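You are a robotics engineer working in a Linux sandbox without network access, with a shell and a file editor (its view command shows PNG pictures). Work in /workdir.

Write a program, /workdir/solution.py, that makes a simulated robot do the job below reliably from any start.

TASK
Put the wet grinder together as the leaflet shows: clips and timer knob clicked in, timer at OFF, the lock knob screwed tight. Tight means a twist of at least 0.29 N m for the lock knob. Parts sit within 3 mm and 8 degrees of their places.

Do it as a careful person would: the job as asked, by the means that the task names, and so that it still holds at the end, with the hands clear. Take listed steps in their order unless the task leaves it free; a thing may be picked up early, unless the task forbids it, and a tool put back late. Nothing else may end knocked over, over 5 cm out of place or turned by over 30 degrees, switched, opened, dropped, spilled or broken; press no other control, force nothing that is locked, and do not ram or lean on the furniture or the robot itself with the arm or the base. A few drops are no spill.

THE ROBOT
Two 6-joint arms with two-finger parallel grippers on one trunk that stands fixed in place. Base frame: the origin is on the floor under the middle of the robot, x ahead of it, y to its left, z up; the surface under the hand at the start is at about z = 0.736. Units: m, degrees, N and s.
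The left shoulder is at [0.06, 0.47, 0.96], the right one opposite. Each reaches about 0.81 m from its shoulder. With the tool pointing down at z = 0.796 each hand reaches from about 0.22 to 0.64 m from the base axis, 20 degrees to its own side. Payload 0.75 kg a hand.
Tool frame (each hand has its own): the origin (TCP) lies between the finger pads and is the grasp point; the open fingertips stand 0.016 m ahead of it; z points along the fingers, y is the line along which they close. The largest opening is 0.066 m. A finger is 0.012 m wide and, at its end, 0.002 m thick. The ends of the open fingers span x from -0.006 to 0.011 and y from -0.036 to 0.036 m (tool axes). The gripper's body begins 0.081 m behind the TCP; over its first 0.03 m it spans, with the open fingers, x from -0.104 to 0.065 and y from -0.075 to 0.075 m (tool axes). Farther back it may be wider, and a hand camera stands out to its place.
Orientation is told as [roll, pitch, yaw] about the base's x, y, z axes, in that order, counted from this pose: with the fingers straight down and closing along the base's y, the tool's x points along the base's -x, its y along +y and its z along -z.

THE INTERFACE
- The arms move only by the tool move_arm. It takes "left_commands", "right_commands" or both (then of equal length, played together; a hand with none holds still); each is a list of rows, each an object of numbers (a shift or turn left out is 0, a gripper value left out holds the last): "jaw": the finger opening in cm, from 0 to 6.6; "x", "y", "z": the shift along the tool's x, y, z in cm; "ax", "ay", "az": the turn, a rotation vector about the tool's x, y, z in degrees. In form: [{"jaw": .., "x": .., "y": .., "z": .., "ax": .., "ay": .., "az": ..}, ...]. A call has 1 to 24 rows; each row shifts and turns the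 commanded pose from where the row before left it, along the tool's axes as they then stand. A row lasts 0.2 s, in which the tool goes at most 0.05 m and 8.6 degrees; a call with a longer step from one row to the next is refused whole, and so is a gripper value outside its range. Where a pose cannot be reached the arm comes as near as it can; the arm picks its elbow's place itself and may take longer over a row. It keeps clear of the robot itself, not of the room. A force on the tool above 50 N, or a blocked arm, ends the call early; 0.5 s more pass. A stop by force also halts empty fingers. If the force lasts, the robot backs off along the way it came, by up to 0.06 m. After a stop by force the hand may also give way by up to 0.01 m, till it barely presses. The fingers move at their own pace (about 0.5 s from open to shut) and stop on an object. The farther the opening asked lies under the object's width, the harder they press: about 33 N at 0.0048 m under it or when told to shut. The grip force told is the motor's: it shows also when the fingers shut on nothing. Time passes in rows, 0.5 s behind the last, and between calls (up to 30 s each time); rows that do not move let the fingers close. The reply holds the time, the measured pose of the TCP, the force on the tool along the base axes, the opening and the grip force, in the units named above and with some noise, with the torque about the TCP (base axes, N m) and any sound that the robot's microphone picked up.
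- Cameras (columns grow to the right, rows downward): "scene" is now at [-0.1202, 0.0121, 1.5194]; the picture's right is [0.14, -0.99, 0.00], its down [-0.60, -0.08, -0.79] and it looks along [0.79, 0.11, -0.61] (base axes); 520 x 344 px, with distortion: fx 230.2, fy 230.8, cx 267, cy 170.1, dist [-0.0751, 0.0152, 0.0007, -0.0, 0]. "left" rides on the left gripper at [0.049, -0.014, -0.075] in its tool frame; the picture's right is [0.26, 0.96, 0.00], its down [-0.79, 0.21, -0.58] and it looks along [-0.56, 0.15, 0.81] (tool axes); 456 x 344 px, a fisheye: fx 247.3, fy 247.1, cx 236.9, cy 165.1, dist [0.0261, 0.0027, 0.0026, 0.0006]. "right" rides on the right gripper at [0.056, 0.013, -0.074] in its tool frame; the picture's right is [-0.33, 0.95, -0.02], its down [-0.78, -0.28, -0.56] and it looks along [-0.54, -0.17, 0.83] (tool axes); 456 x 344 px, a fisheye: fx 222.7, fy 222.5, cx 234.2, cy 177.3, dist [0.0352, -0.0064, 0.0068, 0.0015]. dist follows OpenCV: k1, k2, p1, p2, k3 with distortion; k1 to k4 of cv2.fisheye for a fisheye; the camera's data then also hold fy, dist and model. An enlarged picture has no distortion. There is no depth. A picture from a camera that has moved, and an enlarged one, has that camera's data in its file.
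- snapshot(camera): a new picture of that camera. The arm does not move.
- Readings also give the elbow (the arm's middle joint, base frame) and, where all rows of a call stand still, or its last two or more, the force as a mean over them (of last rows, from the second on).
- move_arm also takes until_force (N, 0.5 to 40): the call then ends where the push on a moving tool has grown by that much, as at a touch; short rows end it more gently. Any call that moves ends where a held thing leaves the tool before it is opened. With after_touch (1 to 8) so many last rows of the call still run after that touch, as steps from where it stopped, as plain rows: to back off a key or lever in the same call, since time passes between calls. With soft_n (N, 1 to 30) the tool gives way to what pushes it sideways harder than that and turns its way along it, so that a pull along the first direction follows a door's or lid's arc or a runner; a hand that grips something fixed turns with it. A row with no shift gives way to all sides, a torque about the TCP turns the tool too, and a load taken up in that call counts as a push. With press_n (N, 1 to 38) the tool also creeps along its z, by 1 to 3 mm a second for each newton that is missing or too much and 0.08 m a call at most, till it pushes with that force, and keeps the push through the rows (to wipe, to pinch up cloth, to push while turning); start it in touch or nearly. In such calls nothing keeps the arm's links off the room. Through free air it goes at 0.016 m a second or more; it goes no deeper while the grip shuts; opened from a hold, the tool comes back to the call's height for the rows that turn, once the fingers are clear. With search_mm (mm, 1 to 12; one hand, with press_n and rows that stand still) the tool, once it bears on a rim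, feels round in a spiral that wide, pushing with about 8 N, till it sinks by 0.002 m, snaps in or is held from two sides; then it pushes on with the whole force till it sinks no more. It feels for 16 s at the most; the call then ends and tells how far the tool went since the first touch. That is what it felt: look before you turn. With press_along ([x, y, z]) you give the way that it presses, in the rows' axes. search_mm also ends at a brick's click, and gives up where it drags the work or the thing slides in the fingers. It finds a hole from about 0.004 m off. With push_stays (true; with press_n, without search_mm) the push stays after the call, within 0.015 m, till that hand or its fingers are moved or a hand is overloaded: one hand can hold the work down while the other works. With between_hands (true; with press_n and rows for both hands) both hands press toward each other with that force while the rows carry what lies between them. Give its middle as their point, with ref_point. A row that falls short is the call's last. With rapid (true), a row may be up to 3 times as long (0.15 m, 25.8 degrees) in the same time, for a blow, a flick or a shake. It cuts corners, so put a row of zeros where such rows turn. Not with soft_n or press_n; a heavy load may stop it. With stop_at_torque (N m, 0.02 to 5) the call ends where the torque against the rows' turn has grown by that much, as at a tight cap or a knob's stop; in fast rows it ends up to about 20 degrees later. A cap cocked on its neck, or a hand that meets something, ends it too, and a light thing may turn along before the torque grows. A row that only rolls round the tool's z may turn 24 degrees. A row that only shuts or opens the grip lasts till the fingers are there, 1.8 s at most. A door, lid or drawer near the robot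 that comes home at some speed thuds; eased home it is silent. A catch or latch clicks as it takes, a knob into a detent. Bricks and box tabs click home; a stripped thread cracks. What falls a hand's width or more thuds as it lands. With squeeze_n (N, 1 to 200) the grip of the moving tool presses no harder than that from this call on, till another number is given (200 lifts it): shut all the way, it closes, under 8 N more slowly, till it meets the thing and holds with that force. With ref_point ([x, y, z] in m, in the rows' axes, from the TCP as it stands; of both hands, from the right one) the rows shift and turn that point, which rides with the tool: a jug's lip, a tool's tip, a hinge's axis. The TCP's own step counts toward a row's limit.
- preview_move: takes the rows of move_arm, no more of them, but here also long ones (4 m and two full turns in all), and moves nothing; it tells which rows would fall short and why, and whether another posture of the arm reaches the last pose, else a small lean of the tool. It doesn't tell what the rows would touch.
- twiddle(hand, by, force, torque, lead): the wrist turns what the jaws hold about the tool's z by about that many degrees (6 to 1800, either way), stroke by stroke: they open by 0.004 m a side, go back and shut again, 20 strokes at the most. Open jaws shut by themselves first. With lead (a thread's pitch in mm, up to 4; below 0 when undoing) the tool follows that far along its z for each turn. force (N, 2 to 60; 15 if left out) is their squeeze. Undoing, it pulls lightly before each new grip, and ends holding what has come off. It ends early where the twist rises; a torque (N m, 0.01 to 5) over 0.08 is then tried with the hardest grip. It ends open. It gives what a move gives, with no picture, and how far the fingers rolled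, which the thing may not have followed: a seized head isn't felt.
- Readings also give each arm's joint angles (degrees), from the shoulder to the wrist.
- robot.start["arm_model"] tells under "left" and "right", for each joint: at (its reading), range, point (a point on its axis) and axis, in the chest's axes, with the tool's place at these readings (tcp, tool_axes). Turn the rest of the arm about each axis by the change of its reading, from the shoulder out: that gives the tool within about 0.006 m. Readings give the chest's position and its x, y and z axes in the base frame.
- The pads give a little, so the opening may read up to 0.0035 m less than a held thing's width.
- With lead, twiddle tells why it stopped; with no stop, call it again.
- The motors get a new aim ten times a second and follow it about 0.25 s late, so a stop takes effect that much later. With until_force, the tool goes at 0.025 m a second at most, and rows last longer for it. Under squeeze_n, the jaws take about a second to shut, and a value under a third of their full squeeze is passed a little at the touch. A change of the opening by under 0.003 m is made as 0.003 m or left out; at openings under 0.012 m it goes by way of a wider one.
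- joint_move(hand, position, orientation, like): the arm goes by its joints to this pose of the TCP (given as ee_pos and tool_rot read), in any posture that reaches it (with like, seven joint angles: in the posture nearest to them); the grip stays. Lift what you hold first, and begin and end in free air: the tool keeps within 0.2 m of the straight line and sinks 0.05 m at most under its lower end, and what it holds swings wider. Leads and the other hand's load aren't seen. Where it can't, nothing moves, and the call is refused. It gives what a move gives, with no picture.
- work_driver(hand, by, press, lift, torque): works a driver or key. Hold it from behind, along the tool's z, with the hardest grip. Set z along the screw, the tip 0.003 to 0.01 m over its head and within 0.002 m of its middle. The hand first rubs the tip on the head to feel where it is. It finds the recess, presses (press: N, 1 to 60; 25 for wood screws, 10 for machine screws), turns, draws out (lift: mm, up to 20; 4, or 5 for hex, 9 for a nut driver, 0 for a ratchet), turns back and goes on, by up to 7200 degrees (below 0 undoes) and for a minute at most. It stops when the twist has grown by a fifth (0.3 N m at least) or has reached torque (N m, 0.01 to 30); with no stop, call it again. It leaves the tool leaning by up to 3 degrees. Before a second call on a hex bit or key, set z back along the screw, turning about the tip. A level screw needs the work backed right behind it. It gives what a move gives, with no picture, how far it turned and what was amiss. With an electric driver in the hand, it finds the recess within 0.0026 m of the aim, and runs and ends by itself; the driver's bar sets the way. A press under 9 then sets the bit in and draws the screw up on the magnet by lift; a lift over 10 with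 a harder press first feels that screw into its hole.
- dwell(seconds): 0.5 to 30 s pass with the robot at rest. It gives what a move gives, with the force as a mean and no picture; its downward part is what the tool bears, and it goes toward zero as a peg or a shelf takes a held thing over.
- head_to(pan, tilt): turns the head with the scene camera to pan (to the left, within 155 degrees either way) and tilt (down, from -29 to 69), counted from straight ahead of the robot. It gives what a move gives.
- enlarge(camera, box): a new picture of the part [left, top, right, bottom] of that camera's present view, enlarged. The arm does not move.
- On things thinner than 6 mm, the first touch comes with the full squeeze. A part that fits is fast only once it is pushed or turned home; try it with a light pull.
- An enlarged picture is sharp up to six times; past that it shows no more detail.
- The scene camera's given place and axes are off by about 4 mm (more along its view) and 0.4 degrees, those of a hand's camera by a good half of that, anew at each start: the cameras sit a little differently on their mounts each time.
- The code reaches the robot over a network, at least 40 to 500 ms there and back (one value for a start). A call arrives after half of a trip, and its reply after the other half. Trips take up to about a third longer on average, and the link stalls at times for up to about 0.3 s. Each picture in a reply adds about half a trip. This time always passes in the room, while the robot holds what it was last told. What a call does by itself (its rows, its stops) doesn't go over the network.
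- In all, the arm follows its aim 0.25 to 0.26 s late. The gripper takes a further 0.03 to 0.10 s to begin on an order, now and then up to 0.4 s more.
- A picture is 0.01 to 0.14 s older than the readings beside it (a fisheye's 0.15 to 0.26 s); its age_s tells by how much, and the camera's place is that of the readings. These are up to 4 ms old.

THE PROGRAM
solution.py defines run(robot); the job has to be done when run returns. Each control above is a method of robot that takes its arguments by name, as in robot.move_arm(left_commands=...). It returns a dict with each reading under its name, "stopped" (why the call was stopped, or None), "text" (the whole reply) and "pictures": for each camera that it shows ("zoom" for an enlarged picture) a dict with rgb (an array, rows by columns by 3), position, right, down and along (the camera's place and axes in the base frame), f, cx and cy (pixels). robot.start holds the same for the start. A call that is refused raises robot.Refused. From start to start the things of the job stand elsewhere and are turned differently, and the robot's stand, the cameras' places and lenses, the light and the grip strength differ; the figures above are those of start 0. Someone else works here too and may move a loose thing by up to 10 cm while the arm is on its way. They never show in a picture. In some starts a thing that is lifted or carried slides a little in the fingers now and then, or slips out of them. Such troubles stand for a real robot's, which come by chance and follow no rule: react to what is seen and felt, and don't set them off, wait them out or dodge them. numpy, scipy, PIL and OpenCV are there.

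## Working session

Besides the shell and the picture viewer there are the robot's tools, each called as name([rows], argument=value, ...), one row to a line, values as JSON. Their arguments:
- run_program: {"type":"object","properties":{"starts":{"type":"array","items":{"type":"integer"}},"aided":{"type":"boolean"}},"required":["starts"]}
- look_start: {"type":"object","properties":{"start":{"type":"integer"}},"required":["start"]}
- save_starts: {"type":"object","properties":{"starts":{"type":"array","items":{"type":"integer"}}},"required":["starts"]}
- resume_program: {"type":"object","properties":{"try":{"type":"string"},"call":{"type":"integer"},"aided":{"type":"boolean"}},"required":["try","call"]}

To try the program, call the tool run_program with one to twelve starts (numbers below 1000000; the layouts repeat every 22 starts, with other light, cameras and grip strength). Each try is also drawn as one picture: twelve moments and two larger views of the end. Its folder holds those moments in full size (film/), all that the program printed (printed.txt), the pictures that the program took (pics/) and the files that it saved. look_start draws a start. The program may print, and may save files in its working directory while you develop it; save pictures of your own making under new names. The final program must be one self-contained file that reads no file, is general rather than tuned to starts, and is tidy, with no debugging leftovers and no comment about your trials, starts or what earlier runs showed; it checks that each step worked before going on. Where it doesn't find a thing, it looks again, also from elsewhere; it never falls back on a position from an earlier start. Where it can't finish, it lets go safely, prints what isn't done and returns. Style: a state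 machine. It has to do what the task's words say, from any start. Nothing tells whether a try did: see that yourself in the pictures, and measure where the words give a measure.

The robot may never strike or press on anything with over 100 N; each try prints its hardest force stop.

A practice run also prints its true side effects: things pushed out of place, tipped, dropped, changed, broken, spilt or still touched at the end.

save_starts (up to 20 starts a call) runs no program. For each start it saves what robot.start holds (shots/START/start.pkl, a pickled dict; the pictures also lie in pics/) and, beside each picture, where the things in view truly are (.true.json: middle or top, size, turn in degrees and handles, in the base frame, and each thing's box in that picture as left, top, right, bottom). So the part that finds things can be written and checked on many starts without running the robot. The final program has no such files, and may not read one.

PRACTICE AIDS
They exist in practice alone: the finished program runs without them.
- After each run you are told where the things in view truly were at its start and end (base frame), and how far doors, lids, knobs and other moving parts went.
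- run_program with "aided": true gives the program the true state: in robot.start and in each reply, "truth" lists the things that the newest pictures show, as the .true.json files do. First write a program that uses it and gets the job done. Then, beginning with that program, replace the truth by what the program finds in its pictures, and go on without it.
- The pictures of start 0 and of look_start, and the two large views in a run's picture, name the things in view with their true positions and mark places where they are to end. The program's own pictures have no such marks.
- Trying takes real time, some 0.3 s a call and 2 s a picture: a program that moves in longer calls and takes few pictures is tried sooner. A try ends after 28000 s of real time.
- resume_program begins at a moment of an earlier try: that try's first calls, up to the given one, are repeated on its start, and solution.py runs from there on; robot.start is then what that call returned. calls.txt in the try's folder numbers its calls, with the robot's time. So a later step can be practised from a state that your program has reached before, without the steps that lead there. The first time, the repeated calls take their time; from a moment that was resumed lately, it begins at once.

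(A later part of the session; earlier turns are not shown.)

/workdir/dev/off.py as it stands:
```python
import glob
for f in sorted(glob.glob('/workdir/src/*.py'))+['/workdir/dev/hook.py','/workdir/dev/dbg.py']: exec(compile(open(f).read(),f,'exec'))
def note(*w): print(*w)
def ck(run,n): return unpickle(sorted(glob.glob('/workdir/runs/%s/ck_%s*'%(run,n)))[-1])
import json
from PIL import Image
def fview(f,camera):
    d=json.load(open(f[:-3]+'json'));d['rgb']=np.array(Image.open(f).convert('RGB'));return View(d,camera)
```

```bash
cd /workdir && cat src/60_planner.py
```

```text
# ---------------------------------------------------------------- planning holds and ways

PICK_GAP, RELEASE_GAP = 14 * MM, 7 * MM  # how much wider than a part the fingers open
HOVER = 35 * MM
ANY = (-np.inf, np.inf)


def distances(points, obstacles, limit):
    low, high = (f(points.reshape(-1, 3), axis=0) for f in (np.min, np.max))
    near = [body for body in obstacles
            if np.linalg.norm(body.middle - np.clip(body.middle, low, high)) < 1.1 * body.shape.reach + limit]
    return np.min([np.full(points.shape[:-1], limit)] + [body.distance(points, limit) for body in near], axis=0)


def strain(arm, poses, mass, shoulder=ANY):
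    """How awkward hand poses are for an arm whose shoulder should stay in a range; infinite where it does not reach them."""
    q = arm.joints(poses)
    _, _, elbow, roll, pitch, spin = np.moveaxis(np.abs(q) / DEG, -1, 0)
    cost = ((0.12 + mass) * (np.maximum(56 - elbow, 0) / 10) ** 2 + (np.maximum(47 - elbow, 0) / 9) ** 2
            + 0.2 * (roll / 70) ** 2 + 0.2 * (np.maximum(28 - pitch, 0) / 8) ** 2 + 0.25 * (spin / 140) ** 4)
    cost = cost + np.minimum(0.6 * np.abs(q[..., 1] - np.clip(q[..., 1], *shoulder)) / DEG, 5)
    return np.where(leeway(q) > 1.5 * DEG, cost, np.inf)


def crowding(arm, T, opening, obstacles, most=5 * MM, every=1):
    """How tight it is around the hand in a pose; infinite where it does not fit."""
    points, need = (values[::every] for values in arm.cloud(min(opening, WIDEST)))
    gaps = distances(apply(T, points), obstacles, 2 * most)
    for shaft in [apply(inverse(T), body.point(SHAFT)) for body in obstacles if body.name == "base"]:
        gaps, need = np.r_[gaps, arm.palm.shape.distance(shaft).min() - 3 * MM], np.r_[need, most]
    room = min((gaps / np.minimum(need, most)).min(), gaps.min() / MM)
    return 1.5 * (2 - room) ** 3 + 100 * max(0.7 - room, 0) ** 2 if gaps.min() > -0.5 * most else np.inf


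def stop_short(arm, T, opening, obstacles, slack, berth=5 * MM, every=1):
    """The cost of the lack of room around a pose, and how far over it, up to a slack, the hand best stops."""
    best = (np.inf, 0.0)
    for height in np.arange(slack, -MM, -5 * MM):
        cost = crowding(arm, shifted(T, height * UP), opening, obstacles, berth, every)
        best = min(best, (cost + 400 * height, height))
        if cost >= best[0]:
            break
    return best


class Options:
    """The poses in which a hand can hold a part that stands somewhere, by hold and by like turn of the part.

    Each of the helps is a cost, a spin of the cradle and a motion that brings the hand where the arm reaches better.
    """
    slack = 0.0  # how much higher the hand may stay where room is short

    def __init__(self, arm, part, where, grips, widths, extra, rise, obstacles, helps=(), shoulder=ANY):
        self.arm, self.widths, self.obstacles, self.berth = arm, widths, obstacles, part.kind.berth
        self.poses = (where @ part.sized(part.kind.alike))[None] @ grips[:, None]
        slant = self.poses[..., 2, 1]
        self.cost = np.where((self.poses[..., 2, 2] < 0.05) & (np.abs(slant) < 0.6), extra[:, None] + (slant / 0.3) ** 2, np.inf)
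        fair = np.isfinite(self.cost)
        helps = [(0, 0, np.eye(4)), *helps]
        costs = [cost + sum(strain(arm, pose(z * UP) @ motion @ self.poses[fair], part.mass, shoulder) for z in (0, rise))
                 for cost, _, motion in helps]
        self.spins = np.zeros(fair.shape)
        self.spins[fair] = np.array([spin for _, spin, _ in helps])[np.argmin(costs, axis=0)]
        self.cost[fair] += np.min(costs, axis=0)
        self.crowding, self.checks = np.zeros(fair.shape), np.zeros(fair.shape, int)

    def spin(self, hold):
        return self.spins[hold, self.cost[hold].argmin()]

    def best(self, hold=None):
        """The cost, the hold and the pose of the best option; the room is checked only as far as is needed."""
        while True:
            h = self.cost.min(1).argmin() if hold is None else hold
            index = h, self.cost[h].argmin()
            if self.checks[index] == 2 or np.isinf(self.cost[index]):
                return self.cost[index], h, self.poses[index]
            every = 1 if self.checks[index] else 11
            cost = stop_short(self.arm, self.poses[index], self.widths[h], self.obstacles, self.slack, self.berth, every)[0]
            self.cost[index] += cost - self.crowding[index]
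            self.crowding[index], self.checks[index] = cost, self.checks[index] + 1

    def favour(self, other, weight):
        """Prefers, for each hold, the poses in which the wrist stands as in the other's best."""
        best = other.poses[range(len(other.cost)), other.cost.argmin(1)]
        self.cost += weight * ((self.arm.joints(self.poses) - self.arm.joints(best[:, None]))[..., [3, 5]] ** 2).sum(-1)

    def shun(self, hands):
        """Makes the poses dearer in which the hand is turned as in one of these."""
        for hand in hands:
            self.cost += 2 * ((self.poses[..., :3, :3] * hand[:3, :3]).sum((-1, -2)) > 1 + 2 * np.cos(20 * DEG))

    def by_hold(self):
        return np.array([self.best(h)[0] for h in range(len(self.cost))])


class Plan:
    """Which arm takes a part in which hold, where it sets it down on the way, and how far the cradle is spun for it."""

    def __init__(self, cost, arm, part, hold, hand, stopover=None, spin=0.0):
        self.cost, self.arm, self.part, self.stopover, self.spin = cost, arm, part, stopover, spin
        self.width = part.kind.holds[hold].width * part.scale
        self.seat, self.hand, self.grip = part.seat, hand, inverse(part.world) @ hand

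    def over(self, height):
        """The hand's pose at a height over its hold on the part as that now stands."""
        return self.arm.above(self.part.world @ self.grip, height)

    def turned(self, angle):
        """The same plan with the hand farther round the part's axis."""
        plan = copy.copy(self)
        plan.grip = pose(R=rot_z(angle)) @ self.grip
        plan.hand = self.part.world @ plan.grip
        return plan


class Planner:
    def __init__(self, scene):
        self.scene = scene
        self.uneven = []  # places on the boards where nothing should be set down
        self.failed = []  # plans that did not work out
        self.fouling = {}  # by arm and kind: how near the hand comes to the part itself in each hold

    def rise(self, part):
        """How high over its seat a part is free to move sideways."""
        bottom = apply(part.seat.world, part.cloud())[:, 2].min()
        rim = self.scene.drum.point(self.scene.drum.shape.top * UP)[2] if "cradle" in (part.name, part.kind.on) else 0
        return max(part.entry, rim - bottom) + 10 * MM

    def options(self, arm, part, where, gap, rise, extra, helps=(), shoulder=ANY):
        grips = self.grips(part, part.kind.holds)
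        widths = [hold.width * part.scale + gap for hold in part.kind.holds]
        if (arm, part.kind) not in self.fouling:
            self.fouling[arm, part.kind] = np.array([crowding(arm, part.world @ T, width - gap + PICK_GAP, [part], 2.5 * MM)
                                                     for T, width in zip(grips, widths)])
        return Options(arm, part, where, grips, widths, extra + self.fouling[arm, part.kind], rise,
                       self.scene.obstacles(part), helps, shoulder)

    @staticmethod
    def shoulder_ranges(arm, part, point):
        """The shoulder's angles for taking a part at a point and for setting it down. It may not lift a stone far out."""
        if part.name != "stone":
            return ANY, ANY
        angle = np.clip(arm.joints(tool_pose(point, heading_of(point - arm.root[:3, 3]), 22 * DEG))[1], 28 * DEG, 47 * DEG)
        return (-np.inf, angle), (angle, np.inf)

    @staticmethod
    def grips(part, holds):
        grips = part.sized([hold.T for hold in holds])
        grips[:, :3, 3] += (part.scale - 1) * grips[:, :3, :3] @ FINGERTIP
        return grips

    def spins(self, part):
        angles = np.arange(-180, 180, 15) * DEG if part.kind.on == "cradle" else []
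        return [(1 + 0.5 * abs(angle), angle, about(self.scene.base.at, rot_z(angle))) for angle in angles]

    def plan(self, part):
        """The easiest way to bring a part to its seat."""
        arms, own = self.scene.arms, np.array([hold.cost for hold in part.kind.holds])
        take, seat, lower, plans = {}, {}, {}, []
        for arm in arms:
            higher, lower[arm] = self.shoulder_ranges(arm, part, part.at)
            take[arm] = self.options(arm, part, part.world, PICK_GAP, HOVER, 0 * own, [(3, 0, arm.leaning(part.at, 12 * DEG))], higher)
            take[arm].shun([plan.hand for plan in self.failed if plan.arm is arm and plan.part is part])
            options = self.options(arm, part, part.seat.world, RELEASE_GAP, part.entry + 7 * MM, own, self.spins(part), lower[arm])
            options.slack = part.kind.slack
            seat[arm] = options.by_hold()
            take[arm].favour(options, 0.4 * (part.mass > HEAVY))
            costs = take[arm].by_hold() + seat[arm]
            h = costs.argmin()
            plans.append(Plan(costs[h], arm, part, *take[arm].best(h)[1:], spin=options.spin(h)))
        best, detour = min(plans, key=lambda plan: plan.cost), 5.0
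        if best.cost > detour + min(costs.min() for costs in seat.values()):
            legs = []
            for extra, where in self.stopovers(part):
                down = [self.options(arm, part, where, RELEASE_GAP, HOVER, take[arm].cost.min(1) + extra + detour, (), lower[arm])
                        for arm in arms if np.isfinite(take[arm].cost).any()]
                up = [self.options(arm, part, where, PICK_GAP, HOVER, seat[arm], (), self.shoulder_ranges(arm, part, where[:3, 3])[0])
                      for arm in arms if np.isfinite(seat[arm]).any()]
                legs += [(a.cost.min() + b.cost.min(), a, b, where) for a in down for b in up
                         if a.cost.min() + b.cost.min() < best.cost]
            for bound, down, up, where in sorted(legs, key=lambda leg: leg[0]):
                if bound > best.cost - 0.5:
                    break
                if down.cost.min() + up.best()[0] < best.cost and down.best()[0] + up.best()[0] < best.cost:
                    best = Plan(down.best()[0] + up.best()[0], down.arm, part, *take[down.arm].best(down.best()[1])[1:], where)
        return best

    def stopovers(self, part):
        """Free places on the boards, the base and the fitted cover where a part can lie for a new hold, with a cost."""
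        scene, base = self.scene, self.scene.base
        radius = np.linalg.norm(part.shape.half[:2])
        top = base.shape.solids[0].corners
        middle, half = (top.max(0) + top.min(0)) / 2, np.ptp(top, axis=0) / 2 - radius - 6 * MM
        rim = [middle + half * (x, y, 0) for s in (-1, 1) for t in np.linspace(-0.85, 0.85, 7) for x, y in ((s, t), (t, s))]
        rim += list(0.06 * Round.spokes(1, 0.7))
        spots = scene.ground(np.vstack([base.point(rim), GRID[::8, ::8].reshape(-1, 3)]), part)
        around = scene.ground(spots[:, None] + (radius + 4 * MM) * Round.spokes(1, 0.7), part)
        free = distances(spots + 8 * MM * UP, scene.known(part, base), 0.1) > radius + 8 * MM
        free &= (np.ptp(around[..., 2], axis=1) < MM) & (spots[:, 2] > scene.table.at[2] + MM)
        for point in self.uneven + [base.at, scene.drum.at]:
            free &= np.linalg.norm((spots - point)[:, :2], axis=1) > radius + 0.07
        free |= (around[..., 2] > base.point(0.17 * UP)[2]).all(1)
        far = np.max([np.linalg.norm((spots - arm.root[:3, 3])[:, :2], axis=1) for arm in scene.arms], axis=0)
        on_base = np.arange(len(spots)) < len(rim)
        chosen = np.flatnonzero(free)[np.argsort((far - on_base)[free])][:(free & on_base).sum() + 16]
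        rest = part.kind.rests[1 if part.name == "clip" else 0]
        return [(1.0 * (on_base[k] and part.name == "stone"), part.resting(spots[k], rot_z(yaw * DEG) @ rest))
                for k in chosen for yaw in np.arange(0, part.kind.period(rest), 20)]

    def settings(self, arm, where, rise, extra=0.0):
        """The options for setting down the held part as it now lies in the hand."""
        return Options(arm, arm.held, where, arm.hand.seen_from(arm.held)[None], [arm.width + RELEASE_GAP], np.array([extra]),
                       rise, self.scene.obstacles(arm.held), [(4, 0, arm.leaning(where[:3, 3], 4 * DEG))],
                       (arm.q[1], np.inf) if arm.spent else ANY)

    def placing(self, arm, where, rise):
        """The best pose of the hand for setting down the held part at a place, if there is one."""
        options = self.settings(arm, where, rise)
        options.slack = arm.held.kind.slack
        cost, _, T = options.best()
        return T if cost < np.inf else None

    def resting_place(self, arm):
        """The free place where the held part is most easily set down, if there is one."""
        places = [(self.settings(arm, where, HOVER, extra), where) for extra, where in self.stopovers(arm.held)]
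        best = (np.inf, None)
        for options, where in sorted(places, key=lambda place: place[0].cost.min()):
            if options.cost.min() < best[0] and options.best()[0] < best[0]:
                best = (options.best()[0], where)
        return best[1]

    def pressing(self, part, busy):
        """The plan for pressing on a part with the shut fingertips."""
        presses, plans = CLIP_PRESSES if part.name == "clip" else KNOB_PRESSES, []
        helps = [(0.4 * cost, spin, motion) for cost, spin, motion in self.spins(part) if not self.scene.helper]
        for arm in (arm for arm in self.scene.arms if arm is not self.scene.helper):
            extra = np.array([press.cost for press in presses]) + 0.5 * (arm is not busy)
            options = Options(arm, part, part.world, self.grips(part, presses), 0 * extra, extra, 10 * MM,
                              self.scene.obstacles(part), helps)
            cost, h, T = options.best()
            plans.append(Plan(cost, arm, part, 0, T, spin=options.spin(h)))
        return self.cheapest(plans, f"no hand can press the {part.name}")

    def steadying(self, arm, stone):
        """The pose in which shut fingertips rest on a stone's outer end, leaning away from the other hand."""
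        outward = unit((stone.at - self.scene.cradle.at) * FLAT)
        R = rotation(25 * DEG * np.cross(UP, outward)) @ rot_z(heading_of(outward) - arm.sign * np.pi / 2) @ FINGERS_DOWN
        return pose(stone.at + stone.scale * (12 * outward + 28 * UP) * MM - R @ FINGERTIP, R)

    @staticmethod
    def cheapest(plans, complaint):
        best = min(plans, key=lambda plan: plan.cost)
        if np.isinf(best.cost):
            raise Trouble(complaint)
        return best

    # drawing the base nearer

    def base_shift(self, worth):
        """The straight shift that brings the base nearest to the arms, clear of all else, if it gains enough reach."""
        scene, base = self.scene, self.scene.base
        foot = base.shape.solids[1]
        outline = foot.surface(0.02)
        outline = outline[(outline[:, 2] < 2 * MM) & (foot.distance(outline + 0.02 * UP) > -MM)]
        outline = base.point(np.vstack([outline + z * UP for z in (-0.04, 0.005, 0.015, 0.04)]))
        shifts = np.array([(x, y, 0) for x in np.arange(0, -0.2, -0.005) for y in np.arange(-0.08, 0.081, 0.005)])
        length, moved = np.linalg.norm(shifts, axis=1), outline + shifts[:, None]
        overhang = (np.polyval(scene.front, moved[..., 1]) - moved[..., 0]).max(1)
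        left, right = (np.linalg.norm((base.at + shifts - arm.root[:3, 3])[:, :2], axis=1) for arm in scene.arms)
        cost = (np.maximum(right, 0.53) + 1.5 * np.maximum(right, 0.6) + 0.4 * np.maximum(left, 0.53)
                + np.maximum(left, 0.6) + 3 * np.maximum(left, 0.62) + 0.1 * length + 1.2 * np.maximum(overhang, 0))
        free = (overhang < 40 * MM) & (moved[..., 0].min(1) > 0.21) & (cost < cost[length.argmin()] - worth) & (length > 12 * MM)
        needs = [(other, other.distance(outline, (3 if other in scene.boards else 8) * MM).min() - MM)
                 for other in scene.boards + scene.known(base)]
        for shift in shifts[free][np.argsort(cost[free])]:
            if all(other.distance(outline + share * shift, 8 * MM).min() > need
                   for share in np.linspace(1, 0, 12) for other, need in needs):
                return shift
        return None

    def pulling(self, shift, busy):
        """The plan for taking the base by its shaft so as to shift it, if an arm reaches."""
        base, plans = self.scene.base, []
        for arm in self.scene.arms:
            own = np.array([hold.cost for hold in base.kind.holds]) + 0.3 * (arm is not busy)
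            options = self.options(arm, base, base.world, 2 * PICK_GAP, HOVER, own)
            options.cost += 4 * (1 - (options.poses[..., :3, 1] @ unit(shift)) ** 2)
            options.cost += 2 * (arm.joints(options.poses)[..., 5] / (100 * DEG)) ** 4
            cost, h, T = options.best()
            plans += [Plan(cost, arm, base, h, T)] * int(cost < np.inf)
        return min(plans, key=lambda plan: plan.cost, default=None)

    @staticmethod
    def towing(arm, step):
        """Postures that draw the fingertips along a step.

        The hand swings round them, so that waist and wrist do the work and shoulder and elbow stand still.
        """
        T, shoulder, postures = arm.hand.world, arm.shoulder.at * FLAT, []
        tip, wrist = apply(T, np.array([FINGERTIP, -WRIST * UP])) * FLAT
        reach, hand = np.linalg.norm(wrist - shoulder), np.linalg.norm(wrist - tip)
        side = np.sign(np.cross(shoulder - tip, wrist - tip)[2])
        for share in eased(int(np.linalg.norm(step) / (4 * MM)) + 3):
            inward = shoulder - tip - share * step
            cos = (inward @ inward + hand ** 2 - reach ** 2) / (2 * np.linalg.norm(inward) * hand)
            turn = heading_of(inward) + side * np.arccos(np.clip(cos, -1, 1)) - heading_of(wrist - tip)
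            q = arm.joints(shifted(about(tip, rot_z(turn)) @ T, share * step))
            if not -0.35 < cos < 1 or leeway(q) < 0:
                break
            postures.append(np.r_[q[0], arm.q[1:3], q[3:]])
        return np.array(postures)

    # turning things on the shaft

    @staticmethod
    def arc(arm, T, hub, angle):
        """How a hand that holds something as in T best turns it about the vertical: a cost, where it starts, how far it gets."""
        step = np.copysign(5 * DEG, angle)
        ring = np.array([about(hub, rot_z(k * step)) for k in range(144)]) @ T
        costs = strain(arm, ring, 0)
        costs[1:][np.abs(np.diff(arm.joints(ring), axis=0)).max(1) > 15 * DEG] = np.inf
        for count in range(min(int(angle / step) + 1, 60), 0, -1):
            worst = np.lib.stride_tricks.sliding_window_view(costs, count + 1).max(1)
            if worst.min() < 0.75:
                return worst.min(), ring[worst.argmin()], step * min(angle / step, count)
        return np.inf, T, 0.0

    def stroke(self, part, angle, busy):
        """The plan for taking a part that sits on the shaft so as to turn it by as much of an angle as can be."""
        plans = []
        for arm in self.scene.arms:
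            options = self.options(arm, part, part.world, PICK_GAP, 0, np.array([hold.cost for hold in part.kind.holds]))
            for h in np.unique(options.poses[:, 0, 2, 0].round(1), return_index=True)[1]:
                cost, T, spin = self.arc(arm, options.poses[h, 0], part.at, angle)
                cost += part.kind.holds[h].cost + 0.5 * (arm is not busy) + 2 * abs(angle) / max(abs(spin), DEG)
                cost += crowding(arm, T, options.widths[h], self.scene.obstacles()) + strain(arm, shifted(T, HOVER * UP), 0)
                plans.append(Plan(cost, arm, part, h, T, spin=spin))
        return self.cheapest(plans, f"no hand can turn the {part.name}")

    # ways through free air

    @staticmethod
    def ladder(arm, q, ceiling):
        """Postures that raise the hand step by step, drawing it in where the arm does not reach."""
        rungs, T = [q], arm.pose_at(q)
        while T[2, 3] < ceiling:
            T = arm.above(T, 15 * MM)
            for _ in range(12):
                q = arm.joints(T)
                if q[4] >= min(18 * DEG, rungs[0][4]) and abs(q[3] - rungs[-1][3]) < 15 * DEG:
                    break
                T = pose(T[:3, 3], arm.pose_at(np.r_[q[:3], rungs[-1][3:]])[:3, :3])
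            if leeway(q) < -2 * DEG:
                break
            rungs.append(q)
        return np.array(rungs)

    @staticmethod
    def paced(corners, pace):
        """Postures, one for each row, along a line of postures."""
        corners = np.vstack([np.linspace(a, b, int(np.abs(b - a).max() / 0.1) + 2)[:-1]
                             for a, b in zip(corners, corners[1:])] + [corners[-1:]])
        poses = [forward(q)[0] for q in corners]
        steps = np.array([difference(b, a) for a, b in zip(poses, poses[1:])])
        rows = np.max([np.linalg.norm(steps[:, :3], axis=1) / 0.042, np.linalg.norm(steps[:, 3:], axis=1) / (7.8 * DEG),
                       np.abs(np.diff(corners, axis=0)).max(1) / (14 * DEG)], axis=0) / pace
        way = np.r_[0, np.cumsum(rows + 1e-6)]
        peak = (corners[:, 1] + corners[:, 2] / 2).argmin()
        stations = np.union1d(eased(int(way[-1]) + 3) * way[-1], [way[peak]] * int(0.01 < way[peak] < way[-1] - 0.01))
        return np.array([np.interp(stations, way, joint) for joint in corners.T]).T

    def route(self, arm, goal, jaw, lift):
        """Postures that raise the hand by at least the lift and lead it, with what it holds, over everything to a pose."""
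        widths = np.linspace(arm.width, min(jaw, WIDEST), int(abs(jaw - arm.width) / 0.025 + 1.8))
        points, obstacles = np.vstack([arm.cloud(width)[0][::3] for width in widths]), self.scene.obstacles(arm.held)
        if arm.held:
            points = np.vstack([points, apply(arm.held.seen_from(arm.hand), arm.held.cloud())])
        if leeway(arm.joints(goal)) < -2 * DEG:
            raise Trouble(f"the {arm.side} arm does not reach that far")
        ladders = [self.ladder(arm, q, self.scene.table.at[2] + 0.36) for q in (arm.q, arm.joints(goal))]
        heights = [np.array([arm.pose_at(q)[2, 3] for q in ladder]) for ladder in ladders]
        best = (-np.inf, 0, 0)
        for level in np.arange(min(h[0] for h in heights), max(h[-1] for h in heights) + 0.02, 0.02):
            i, j = (min((h < max(level, h[0] + least)).sum(), len(h) - 1) for h, least in zip(heights, (lift, 0)))
            corners = self.crossing(arm, ladders[0][i], ladders[1][j])
            way = np.vstack([np.linspace(a, b, int(np.abs((b - a) * [3, 3, 2, 1, 1, 0.5]).max() / 0.1) + 2)
                             for a, b in zip(corners, corners[1:])])
            room = min(distances(apply(arm.pose_at(self.levelled(arm, q, goal)), points), obstacles, 20 * MM).min() for q in way)
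            best = max(best, (room - 0.01 * level, i, j))
            if room >= min((16 + 3 * arm.load) * MM, 0.1 * np.abs(corners[-1] - corners[0]).max() - 2 * MM, 19 * MM):
                break
        _, i, j = best
        corners = np.vstack([ladders[0][:i], self.crossing(arm, ladders[0][i], ladders[1][j]), ladders[1][:j][::-1]])
        return np.array([self.levelled(arm, q, goal) for q in self.paced(corners, 0.55 if arm.load > LIGHT else 1.0)])

    @staticmethod
    def crossing(arm, a, b):
        """The corners of the way between two postures.

        Where it is stretched, the arm first goes up in shoulder and elbow, then down in both.
        """
        if min(a[2], b[2]) > arm.stretched - 3 * DEG * (arm.load < LIGHT):
            return np.array([a, b])
        foot = a + (b - a) * np.clip((a[2] - arm.stretched) / (a[2] - b[2] + 1e-9), 0, 1)
        start, end = (foot, b) if b[2] < a[2] else (a, foot)
        top = (end if b[2] < a[2] else start).copy()
        top[1:3] = np.minimum(start, end)[1:3] - 0.6 * DEG * (arm.load > LIGHT and not arm.spent)
        top[4] = min(top[4] + ((end if b[2] < a[2] else start) - top).sum(), HIGHEST[4])
        return np.array([a, start, top, end, b])

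    @staticmethod
    def levelled(arm, q, goal):
        """The posture with the wrist set so that the hand leans as much as at its goal and a heavy load stays level."""
        if arm.load < HEAVY:
            return q
        T = arm.pose_at(q)
        upright = rotation(np.cross(T[:3, :3] @ goal[2, :3], UP))
        return np.r_[q[:3], arm.joints(about(apply(T, -WRIST * UP), upright) @ T)[3:]]
```

```bash
cd /workdir && sed -n 312,348p src/70_job.py; cat src/20_models.py
```

```text
            arm.relax()
            after, lost = arm.tip(arm.hand.world), arm.width < plan.width - 5 * MM
            moved, lag = (after - before) * FLAT, (arm.tip(arm.pose_at(way[-1])) - after) * FLAT
            reach, extra = 25 * MM + np.linalg.norm(moved), np.clip(extra + 0.35 * lag / MM, -6, 6)
            base.T = shifted(base.T, moved / (1 + lost))
            self.belief.loosen(base, spread([4, 4, 0] + lost * np.abs(moved) / (3 * MM), (0, 0, 4)))
            self.look(base)
            note("pulled", arm.side, step / MM, moved / MM, extra, yaw_of(base.world) / DEG)
            shift = self.planner.base_shift(0.008)
            if shift is None or lost or k and np.linalg.norm(moved) < 3 * MM:
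                return

    # states: one part after the other

    def choose(self):
        """Decides what the next part of the leaflet needs."""
        self.rounds, self.stage = self.rounds + 1, self.choose
        if not self.todo or self.rounds > 3 * PATIENCE or self.setbacks > PATIENCE:
            return self.finish
        part = self.part
        if not part.found:
            return self.find
        if part.seated() and self.presses < 3:
            return {"clip": self.click, "timer knob": self.click, "lock knob": self.screw}.get(part.name, self.tick_off)
        if part.name == "sleeve" and abs(self.skew()) > 4 * DEG:
            self.spin = -self.skew()
            return self.turn_cradle
        taken = [other.seat.T for other in self.scene.named(part.name) if other.done]
        plans = []
        for T in part.sized(part.kind.seats):
            if not any(np.allclose(T, other, atol=0.01) for other in taken):
                part.seat = Frame(T, self.scene.named(part.kind.on)[0])
                plans.append(self.planner.plan(part))
        self.plan = plan = min(plans, key=lambda plan: plan.cost)
        if plan.cost > 40 * (1 + self.setbacks):
            return self.examine
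        part.seat, self.spin = plan.seat, plan.spin


# ---------------------------------------------------------------- the gripper

FINGERTIP = np.array([2.3, 0, 17.1]) * MM
WIDEST = 66 * MM

FINGERS = {s: Shape(loft((17.1, -2.6, 7.2, s * 0.2, s * 1.4), (-35, -21.2, 17.3, s * 5.5, s * 24.7)),
                    loft((-35, -21.2, 17.3, s * 5.5, s * 24.7), (-62, -31, 20, s * 6.5, s * 24.7),
                         (-78, -31, 20, s * 6.5, s * 24.7), drawn=False),
                    Round(6.2, 24.7, 22, at=(12.9, 0, -62.7), axes=rot_x(-s * np.pi / 2), drawn=False))
           for s in (-1, 1)}


def palm_shape(camera):
    """The gripper behind its fingers, with the hand camera that stands out to the given place."""
    x, y, z = camera / MM
    bracket = loft((-92, -106, -100, -24, 24), (-108, -114, -56, -24, 24), (-140, -114, -30, -24, 24), drawn=False)
    return Shape(bracket, *[box(*sides, drawn=False) for sides in (
        (-40, 24, -76, 76, -108, -81), (-60, 30, -30, 30, -160, -108), (-40, 40, -45, 45, -240, -160),
        (24, x + 12, y - 12, y + 12, z - 24, z + 8))])


DECK = Shape(box(-300, 185, -620, 620, 400, 845, drawn=False))


# ---------------------------------------------------------------- the grinder

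BASE_TOP, SHAFT_TIP, BOARD = 81.8, 215.7, 10.0
SHAFT = np.outer(np.arange(SHAFT_TIP - 3, BASE_TOP, -8), UP) * MM
STUB = (-120.2, -63.4, BASE_TOP)
DRUM_FLOOR = 13.0
TOPS = {"base": BASE_TOP, "drum": DRUM_FLOOR, "cover": 9.0}  # the levels on parts at which other things can lie
ACROSS = rot_y(np.pi / 2)


def base_shape():
    return Shape(cushion(-155.3, 112.3, 117.5, 41, [(57.5, 0), (78, 0), (79.9, 0.5), (81.3, 1.9), (BASE_TOP, 3.8)]),
                 cushion(-157.7, 114.7, 120, 43.5, [(0, 0), (55, 0)], drawn=False),
                 Round(BASE_TOP, 200, 5.6), Round(200, 202.6, 5.6, 3.5), Round(202.6, SHAFT_TIP - 1.2, 3.5),
                 Round(SHAFT_TIP - 1.2, SHAFT_TIP, 3.5, 2.5),
                 Round(0, 0.5, 7.3, at=STUB), Round(0.5, 8.3, 2.7, at=STUB), Round(8.3, 9.3, 2.7, 1.7, at=STUB))


def drum_shape():
    return Shape(Round(0, DRUM_FLOOR, 93.7, bore=6.8), Round(DRUM_FLOOR, 86, 93.7, bore=90.9), 
                 Round(86, 88, 95.7, bore=90.9), Round(DRUM_FLOOR, 47.5, 11.9, bore=6.8))


def cradle_shape():
    solids = [box(-14.5, 14.5, -14.5, 14.5, 38, 43.5), Round(43.5, 63, 12.6, bore=6.2)]
    for s in (-1, 1):
        y = s * 45.2
        solids += [box(-76, 76, s * 30.2, s * 35.2, 0, 6.9), box(-11.6, 11.6, s * 35.2, s * 55.8, 0, 6.9),
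                   loft((6.9, -5.8, 5.8, y - 3.9, y + 3.9), (30.6, -5.8, 5.8, y - 3.9, y + 3.9),
                        (32.3, -5.1, 5.1, y - 3.1, y + 3.1))]
        for x0, x1, top in ((s * 70.3, s * 76, 37.8), (s * 14.5, s * 20.2, 43.5)):
            prong = [(5.4, 6.9), (5.4, top - 4), (6.6, top), (13.5, top), (18.9, 6.9)]
            solids += [box(x0, x1, -30.2, 30.2, 0, 6.9), box(x0, x1, -5.4, 5.4, 6.9, 12.8)]
            solids += [Block([(x, t * y, z) for x in (x0, x1) for y, z in prong]) for t in (-1, 1)]
    return Shape(*solids)


def stone_shape():
    return Shape(Round(-19.8, 19.8, 27.9, axes=ACROSS), Round(-22.1, -19.8, 25.6, 27.9, axes=ACROSS),
                 Round(19.8, 22.1, 27.9, 25.6, axes=ACROSS), Round(-30, 30, 4.8, axes=ACROSS))


def clip_shape():
    return Shape(box(-4.6, 4.6, -12.4, 12.4, 11.6, 22.8),
                 loft((0, -2.4, 2.4, -4.1, 4.1), (1.5, -2.4, 2.4, -5, 5), (11.6, -2.4, 2.4, -5, 5)))


def wiper_shape():
    return Shape(box(-8.1, -4.1, -10, 10, 0, 42.1), box(4.1, 8.1, -10, 10, 0, 42.1),
                 box(-4.1, 4.1, -10, -6.1, 0, 42.1), box(-4.1, 4.1, 6.1, 10, 0, 42.1),
                 box(8.1, 42, -1.7, 1.7, 0, 33.9), box(8.1, 24, -7.5, 7.5, 0, 2.5))


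def lock_shape():
    return Shape(Round(0, 14.7, 10.7), Round(14.7, 26.2, 19.6), Round(26.2, 28, 19.6, 13.8))


def cover_shape():
    return Shape(Round(0, 6.5, 89, bore=86, drawn=False), Round(6.5, 9, 96.2, bore=23.4), Round(9, 25, 26.5, bore=23.4))


def timer_shape():
    return Shape(Round(0, 10.4, 16.8), box(-15.4, 15.4, -5.3, 5.3, 10.4, 24.2), box(2.7, 13.5, -1.3, 1.3, 24.2, 24.4))


def ring_shape(radius, height):
    return Shape(Round(0, height, radius, bore=6.5))


class Hold:
    """The pose of a hand on a part: the fingers close on a point and lean about the line along which they close."""

    def __init__(self, point, width, lean, across=0, depth=5.5, cost=0.0):
        R = rot_z(across * DEG) @ rot_y(np.pi - lean * DEG)
        beyond = max(3.0, depth - 4 * abs(np.sin(lean * DEG))) * MM
        self.point, self.width = np.array(point) * MM, width * MM
        self.T = pose(self.point + R @ (beyond * UP - FINGERTIP), R)
        self.cost = cost + (lean / 40) ** 2


def holds(point, width, lean, step=5, **how):
    return [Hold(point, width, a, **how) for a in np.arange(-lean, lean + 1, step)]


def clip_holds():
    """Holds on the ends of a clip's head; the slanting ones stay clear of what the clip may lie on."""
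    slanting = [(a, np.cos(a * DEG), np.sin(a * DEG)) for a in (*range(8, 33, 4), *range(50, 131, 10))]
    return holds((0, 0, 19.5), 24.9, 16, 4, depth=4.5) + [
        Hold((s * (min(3.6 - 4.9 * abs(cos), 2.6) - 3 * sin), 0, 17.2 + 3.8 * cos), 24.9, s * a, depth=3,
             cost=20 * (a > 32))
        for a, cos, sin in slanting for s in (-1, 1)]


CLIP_PRESSES = [Hold((np.clip(a, -3, 3), 0, 27.6), 0, a, depth=3, cost=(a / 4) ** 2) for a in range(-8, 9, 2)]
KNOB_PRESSES = [Hold((0, 0, 31), 0, a, across, depth=3) for a in range(-40, 41, 10) for across in range(0, 360, 30)]


def turns(count, about_axis=rot_z):
    return [pose(R=about_axis(2 * np.pi * k / count)) for k in range(count)]


def place(x, y, z, yaw=0):
    return pose(np.array([x, y, z]) * MM, rot_z(yaw * DEG))


class Kind:
    """What is known of a kind of part before it is seen.

    alike: turns that leave it unchanged; rests: its other ways of lying; on, seats: where it belongs;
    entry: the height (mm) over its seat at which it first meets what takes it;
    slack: the height (mm) from which it slides home by itself;
    proud: how high (mm) it may stand before it is pressed or screwed home; mass: in kg;
    tint: the share of it that surely shows in its colour, which is small where it mirrors its surroundings;
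    berth: the room (mm) that the gripper's body needs around it while it handles the part.
    """

    def __init__(self, name, shape, colour, alike, grips=(), on=None, seats=(), entry=0.0, rests=(), slack=0.0, proud=0.0,
                 mass=0.02, tint=0.4, berth=5.0):
        self.name, self.shape, self.colour, self.alike = name, shape, colour, np.array(alike)
        self.holds, self.on, self.seats, self.entry, self.mass = list(grips), on, seats, entry * MM, mass
        self.rests, self.slack, self.proud, self.tint = [np.eye(3)] + list(rests), slack * MM, proud, tint
        self.berth = berth * MM

    def period(self, rest):
        """The turn about the vertical, in degrees, after which it lies as before."""
        return next(a for a in (10, 180, 360) if np.isclose(rest @ self.alike[:, :3, :3], rot_z(a * DEG) @ rest).all((1, 2)).any())


def ring(name, colour, radius, height, level, grip, rests=(), **more):
    return Kind(name, ring_shape(radius, height), colour, turns(36) + [about(height / 2 * MM * UP, rot_x(np.pi)) @ T for T in turns(36)],
                holds((0, 0, grip), 2 * radius, 60 if not rests else 90), "base", [place(0, 0, level)],
                SHAFT_TIP - level, rests, **more)


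def catalogue():
    """The kinds of parts in the order of the leaflet."""
    sideways = [rot_x(np.pi / 2), rot_x(-np.pi / 2)]
    return [
        Kind("base", base_shape(), "white", turns(1), 
             [h for a in range(0, 360, 15) for h in holds((0, 0, BASE_TOP + 18), 11.2, 70, across=a, depth=14)], mass=2.5),
        ring("coupling", "dark", 25.6, 11.5, BASE_TOP, 8.0),
        Kind("drum", drum_shape(), "grey", turns(36), holds((0, 0, 41), 23.8, 40, 2.5, depth=10), "base",
             [place(0, 0, 93.3)], SHAFT_TIP - 93.3, mass=1.4),
        ring("collar", "blue", 11.5, 9.5, 141, 7.5),
        Kind("cradle", cradle_shape(), "white", turns(2),
             [h for a in range(0, 180, 10) for h in holds((0, 0, 55), 25.2, 50, across=a, depth=7)], "base",
             [place(0, 0, 114.1, 90)], SHAFT_TIP - 150.5, mass=0.1),
        Kind("stone", stone_shape(), "grey", [a @ b for a in turns(2) for b in turns(90, rot_x)],
             holds((0, 0, 0), 55.8, 27, 3, depth=7), "cradle", [place(44.2, 0, 20), place(-44.2, 0, 20, 180)], 29,
             slack=10, mass=0.42),
        Kind("clip", clip_shape(), "yellow", turns(2), clip_holds(), "cradle",
             [place(73, 0, 26.4), place(-73, 0, 26.4, 180)], 12, [ACROSS, rot_x(np.pi)], proud=4.5),
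        Kind("wiper", wiper_shape(), "green", turns(1),
             [h for a in (0, 180) for h in holds((0, 0, 34), 20, 50, across=a, depth=9)], "cradle",
             [place(0, 45.2, 6.9, 90), place(0, -45.2, 6.9, -90)], 26, sideways + [rot_y(-np.pi / 2)], 10),
        ring("sleeve", "grey", 10.5, 19.2, 177.3, 12, [ACROSS], tint=0.18),
        ring("washer", "yellow", 16.2, 8.6, 196.5, 7.2),
        Kind("lock knob", lock_shape(), "dark", turns(36), holds((0, 0, 20), 39.2, 45, depth=7), "base",
             [place(0, 0, 205.1)], SHAFT_TIP - 205.1, proud=9),
        Kind("cover", cover_shape(), "white", turns(36), holds((0, 0, 18.5), 53, 50, depth=7), "base",
             [place(0, 0, 175)], 48, mass=0.1, tint=0.3),
        Kind("timer knob", timer_shape(), "red", turns(1),
             [h for a in (0, 180) for h in holds((0, 0, 19), 10.6, 60, across=a)]
             + [h for a in (90, 270) for h in holds((0, 0, 19), 31, 60, across=a, cost=0.5)], "base",
             [place(STUB[0], STUB[1], BASE_TOP + 2.4)], 7, proud=4.5, berth=12),
    ]
```

```bash
cd /workdir && grep -E "press|clicked|SOUND|plan|snug|insert|seated|TROUBLE|stopped|steady|turned" runs/054*/log.txt | cut -c1-170 | head -120; cat dev/dbg.py; cat tools/build.py
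```

```text
241 495s press 14 [-1.3, 2.5, -4.1] [2.3, 4.0, 11.5]
242 496s press 21 [-1.7, 2.4, -4.3] [13.8, 20.0, 22.3]
243 497s press 27 [-2.4, 1.6, -4.2] [16.3, 22.2, 27.6]
244 498s press 32 [-2.6, 1.3, -4.4] [18.4, 23.7, 32.5]
247 500s clicked False True [0.2, -0.3, 1.5, -0.7, 0.1, -2.4]
247 500s == steady_cradle clip cpu 2 mem 484
257 515s turned -4.7
257 515s == steady_cradle clip cpu 4 mem 484
271 540s press 14 [-0.4, 0.3, -3.6] [11.0, 12.5, 12.6]
272 541s press 21 [-0.2, 0.1, -4.3] [4.9, 6.1, 16.9]
273 542s press 27 [-1.5, 0.1, -4.8] [8.6, 9.4, 21.3]
274 543s press 32 [-1.6, 0.2, -5.8] [-10.3, -9.5, 18.3]
275 544s press 37 [-1.9, 0.2, -6.2] [20.6, 23.8, 36.4]
278 547s clicked False True [0.1, 0.8, 2.7, 0.3, 1.4, -1.1]
283 555s == steady_cradle clip cpu 7 mem 484
293 572s press 14 [1.1, 1.2, -3.8] [8.2, 11.4, 13.2]
294 573s press 21 [0.1, 1.2, -4.9] [15.0, 16.8, 21.6]
295 574s press 27 [0.6, 1.2, -5.4] [12.9, 15.9, 25.8]
296 575s press 32 [-1.8, 1.2, -5.9] [-2.4, -1.9, 20.4]
297 576s the right arm was stopped: stopped in row 2 (right hand): the force on the tool 
297 576s press 37 [-3.3, 2.3, -4.6] [-11.9, -14.1, -3.4]
301 580s clicked False True [-1.3, 0.1, 2.1, -0.5, 4.4, -2.3]
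306 588s plan clip left 2.5 32.5 False 0.0
312 601s TROUBLE the fingers did not get hold of the clip
316 608s plan clip left 4.5 32.4 False 0.0
333 634s == insert clip cpu 16 mem 484
334 636s insert 0 [-1.2, -1.1, -0.4] [12.8, -13.1, 14.6]
335 637s snug 1 0.198 [-0.574, 0.182, 0.886] [11.7, -16.7, -2.9]
336 638s snug 3 0.403 [-1.7, 0.4, 1.1] [9.5, -12.2, -2.8]
337 640s snug 5 1.0 [-1.1, 0.9, 1.8] [-10.6, 5.0, -2.1]
341 644s seated clip True [1.3, 0.4, 1.9, 0.2, 0.1, 0.5]
350 661s turned 69.2
356 672s press 14 [-0.4, -0.1, -2.7] [6.7, -10.5, 17.6]
357 673s press 21 [-0.5, -0.1, -2.9] [-8.3, 9.6, 12.8]
358 674s press 27 [-0.5, 0.3, -3.2] [0.4, -1.2, 20.5]
359 675s SOUND ['heard: snap']
359 675s press 32 [-1.6, 1.0, -3.1] [4.8, -7.3, 26.9]
362 678s clicked True True [0.7, 0.3, 0.9, 0.2, -0.5, -0.0]
362 678s plan clip right 2.9 3.8 False -105.0
370 692s turned -35.9
370 692s plan clip right 1.4 3.8 False 0.0
384 718s == insert clip cpu 26 mem 484
385 722s insert 0 [0.4, 0.9, -4.5] [14.0, 17.9, 11.4]
389 725s seated clip True [0.1, 0.5, -0.0, -0.3, 0.3, -2.0]
392 731s press 14 [0.8, 0.8, -3.1] [6.0, 7.9, 16.2]
393 732s press 21 [0.9, -0.0, -3.6] [9.5, 9.8, 22.0]
394 733s press 27 [0.4, -0.4, -4.0] [10.8, 14.4, 28.0]
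395 734s press 32 [-1.2, -0.8, -4.3] [14.6, 17.3, 32.7]
398 737s clicked False True [-0.0, 0.2, 0.3, -0.3, 0.9, -1.7]
398 737s == steady_cradle clip cpu 27 mem 484
406 750s turned -5.6
406 750s == steady_cradle clip cpu 29 mem 484
421 775s press 14 [-0.1, -0.1, -4.4] [8.1, 9.5, 12.5]
422 776s press 21 [-0.3, -0.1, -5.6] [13.0, 14.3, 20.5]
423 778s press 27 [-0.8, -0.2, -6.1] [-0.9, -0.7, 18.8]
424 778s press 32 [-1.3, -0.2, -6.6] [-3.7, -4.4, 19.4]
425 780s press 37 [-1.4, -0.2, -7.0] [13.2, 14.8, 32.3]
426 781s SOUND ['heard: snap']
426 781s the right arm was stopped: stopped in row 2 (right hand): the force on the tool 
426 781s press 42 [-1.7, -0.5, -6.2] [-6.7, -5.8, -0.4]
430 784s clicked True True [-0.8, -0.8, 2.6, -0.8, -1.0, 0.4]
class Proxy:
    def __init__(s,robot): s.r=robot;s.n=0;s.t=0;s.truth=None;s.log=[]
    def __getstate__(s): return dict(n=s.n,t=s.t,truth=None,log=[])
    def __setstate__(s,d): s.__dict__.update(d)
    def __getattr__(s,k):
        a=getattr(s.__dict__['r'],k)
        if k in('start','Refused'): return a
        def f(**kw):
            s.n+=1;r=a(**kw);s.t=r.get('time_s',s.t)
            if r.get('pictures'): s.truth=r.get('truth')
            s.log.append((s.n,k,kw,{x:y for x,y in r.items() if x!='pictures'}))
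            x=[l for l in r['text'].splitlines() if any(w in l.lower() for w in('sound','heard','click','thud','crack'))]
            if x: note('SOUND',x)
            return r
        return f
PX=None;LOGF=None;NP=[0];JOB=None
def note(*w):
    print('%d %.0fs'%(PX.n,PX.t),*[np.round(x,1 if np.abs(x).max()>.9 else 3).tolist() if isinstance(x,(np.ndarray,float)) else x for x in w],file=LOGF,flush=True)
_ob=Belief.observe
def _observe(self,view,bodies,others,*a,**k):
    m=_ob(self,view,bodies,others,*a,**k);p=JOB.todo[0] if JOB.todo else None
    cv2.imwrite('v%03d.jpg'%PX.n,overlay(view,list(m)+(JOB.arm.fingers if JOB.arm else []),others,label=' '*22+'%s %s'%(JOB.now,p and p.name)))
    pickle.dump(dict(lens={k:v for k,v in vars(view).items() if k in('focus','centre','lens','dist')},cam=view.camera.world,scale=self.scale,truth=PX.truth,state=JOB.now,side=JOB.arm and JOB.arm.side,hand=JOB.arm and JOB.arm.hand.world,width=JOB.arm and JOB.arm.width,
        bodies=[(JOB.scene.parts.index(b),b.name,b.world,getattr(b.parent,'name','grip'),m[b].score if b in m else None) for b in bodies]),open('w%03d.pkl'%PX.n,'wb'))
    s=' '.join('%s:%.2f/%d'%(b.name[:4],x.score,x.count) for b,x in m.items() if b in(p,JOB.scene.base,JOB.scene.cradle) or x.score<.4)
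    e=''
    for b in m:
        T=[b.middle-t['centre'] for t in PX.truth or [] if TRUE.get(t['name'])==b.name]
        if T and b in(p,JOB.scene.base): e+=' %s%s'%(b.name[:4],(min(T,key=np.linalg.norm)*1000).round(1).tolist())
    note('  look',len(m),s,e);return m
Belief.observe=_observe
class Done(Exception): pass
def tr(name,near):
    return min([t for t in PX.truth if TRUE.get(t['name'])==name],key=lambda t:np.linalg.norm(near-t['centre']))
def save(self,name):
    class Pk(pickle.Pickler):
        def persistent_id(s,o):
            if isinstance(o,type) and globals().get(o.__name__) is o and o.__module__==Job.__module__: return o.__name__
            return SHAPES.get(id(o))
    with open('ck_%03d_%s_%s.pkl'%(PX.n,self.now,name.split()[0]),'wb') as f: Pk(f).dump(self)
def _step(self,state):
    self.now=state.__name__;name=self.todo[0].name if self.todo else '-'
    note('==',self.now,name,'cpu %.0f mem %d'%(time.process_time(),__import__('resource').getrusage(0).ru_maxrss>>10))
    save(self,name)
    if STOP(self.now,name): raise Done
    try: return state()
    except Trouble as t: note('TROUBLE',t);raise
Job.step=_step
View.__getstate__=lambda s:{k:v for k,v in vars(s).items() if k not in('rgb','tone','fields','raw')}
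KINDS=catalogue();catalogue=lambda:KINDS
SHAPES={**{id(k):('kind',i) for i,k in enumerate(KINDS)},**{id(k.shape):('shape',i) for i,k in enumerate(KINDS)},**{id(v):('finger',i) for i,v in FINGERS.items()}}
STOP=lambda state,part:False
RESUME=None;AFTER=None
def unpickle(path):
    class Up(pickle.Unpickler):
        def persistent_load(s,i): return globals()[i] if isinstance(i,str) else FINGERS[i[1]] if i[0]=='finger' else KINDS[i[1]] if i[0]=='kind' else KINDS[i[1]].shape
    J=Up(open(path,'rb')).load();J.planner.fouling={}
    if hasattr(J,'upright') and not hasattr(J,'drag'):
        J.stage=J.choose;J.drag=12.;J.rounds=J.presses=0;J.bearing=J.upright;J.scene.sides={a:J.scene.table.at+(.57,a.sign*.29,0) for a in J.arms}
        for p in J.scene.parts: p.done=p not in J.todo;p.fast=False
        for a in J.arms: a.snapped=False;J.scene.eyes[a].palette=Palette()
    return J
def run(robot):
    global PX,LOGF,JOB
    LOGF=open('log.txt','w')
    try:
        if RESUME and robot.start.get('time_s',1)>0:
            JOB=unpickle(RESUME);PX=JOB.robot;PX.r=robot
            AFTER(JOB) if AFTER else JOB.run(getattr(JOB,JOB.now))
        else:
            pickle.dump(robot.start,open('start.pkl','wb'));PX=Proxy(robot);JOB=Job(PX);JOB.run()
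    except Done: pass
    except Exception: print(traceback.format_exc()[-900:])
    save(JOB,'END');pickle.dump(PX.log,open('calls.pkl','wb'));print('left:',[p.name for p in JOB.todo][:1])
Arm.spent=False;Part.handled=False;Planner.failed=[]
Part.lost_at_seat=False;Job.retries=0
Scene.helper=None
import glob,sys
s=''.join(open(f).read() for f in sorted(glob.glob('/workdir/src/*.py')))
for f in sys.argv[1:]: s+='\n\n'+open(f).read()
open('/workdir/solution.py','w').write(s)
compile(s,'solution.py','exec');print(len(s.splitlines()),'lines')
```

```bash
cd /workdir && cat dev/clips.py; ls runs | sed 's/_start.*//' | sort | uniq -c | tail -16; python dev/clips.py 042 043 045 046 047 048 2>&1 | cut -c1-170 | head -90
```

```text
import sys
exec(open('/workdir/dev/off.py').read())
OUT=[]
for f in sorted(sum([glob.glob('/workdir/runs/%s_start*/ck_*release_clip*'%r) for r in sys.argv[1:]],[])):
    d=os.path.dirname(f);n=int(os.path.basename(f).split('_')[1])
    if not os.path.exists(d+'/calls.pkl'): continue
    J=unpickle(f);p=J.part;C=pickle.load(open(d+'/calls.pkl','rb'))
    rel=inverse(p.seat.world)@p.world;head=apply(rel,np.array([0,0,.0114]));lean=np.degrees(rel[0,2])
    def true(c):
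        T=c[3]['truth'];cr=[t for t in T if t['name']=='roller cradle'];cl=[t for t in T if t['name']=='axle clip']
        st=[t for t in T if t['name']=='roller stone']
        if not(cr and cl): return 'none'
        t=min(cl,key=lambda t:np.linalg.norm(t['centre']-p.at));v=np.array(t['centre'])-cr[0]['centre'];s=min(st,key=lambda t:np.linalg.norm(t['centre']-p.at))
        return 'r%+.1f z%+.0f t%-2d st%+.0f'%(np.hypot(*v[:2])/MM-73*p.scale,v[2]/MM-6.3*p.scale,t.get('tilt',t.get('tilt_deg',0)),np.hypot(*(np.array(s['centre'])-cr[0]['centre'])[:2])/MM-44.2*p.scale)
    pics=[c for c in C if c[3].get('truth') and c[1] in('snapshot','enlarge')]
    b=[c for c in pics if c[0]<=n][-1];a=[c for c in pics if c[0]>n][0]
    L=[l for l in open(d+'/log.txt') if int(l.split()[0])>n];se=[l for l in L if 'seated' in l][0];ck_=[l for l in L if 'clicked' in l or 'plan' in l]
    z=inverse(p.seat.world)[:3,:3]@J.arm.hand.world[:3,2]
    W=pickle.load(open(d+'/w%03d.pkl'%b[0],'rb'));B={i:T for i,nm,T,_,_ in W['bodies']};S=J.scene
    bc=apply(B[S.parts.index(p)],p.shape.middle*p.scale);bv=bc-B[S.parts.index(S.cradle)][:3,3]
    T=b[3]['truth'];t=min([t for t in T if t['name']=='axle clip'],key=lambda t:np.linalg.norm(t['centre']-bc));ax=np.mean([t['centre'][:2] for t in T if t['name'] in('roller cradle',)],0)
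    pe=(np.hypot(*bv[:2])-np.hypot(*(t['centre'][:2]-ax)))/MM
    cam=inverse(p.seat.world)[:3,:3]@unit(p.middle-J.arm.camera.at)
    OUT.append((int(J.arm.q[2]/DEG),J.arm.side[0],int(180-tilt_of(J.arm.hand.world)/DEG),'R%.0f'%(np.linalg.norm((J.scene.base.at-J.arm.root[:3,3])[:2])/MM),round(head[0]/MM-pe,1),d[-11:].replace('_start',' ')+' %d hand%+3.0f sight%+3.0f perr%+.1f bel%+.1f z%+.1f'%(n,np.degrees(np.arcsin(z[0])),np.degrees(np.arcsin(cam[0])),pe,head[0]/MM,head[2]/MM-11.4),true(b)[-4:],true(a),ck_[0].split()[3] if ck_ else ''))
for o in sorted(OUT): print(*o)
      1 039
     12 040
      1 041
     12 042
     10 043
     12 044
      7 045
      1 046
      1 047
      7 048
      1 049
      1 050
      1 051
      1 052
      1 053
      1 054
Traceback (most recent call last):
  File "/workdir/dev/clips.py", line 16, in <module>
    b=[c for c in pics if c[0]<=n][-1];a=[c for c in pics if c[0]>n][0]
      ~~~~~~~~~~~~~~~~~~~~~~~~~~~~^^^^
IndexError: list index out of range
```

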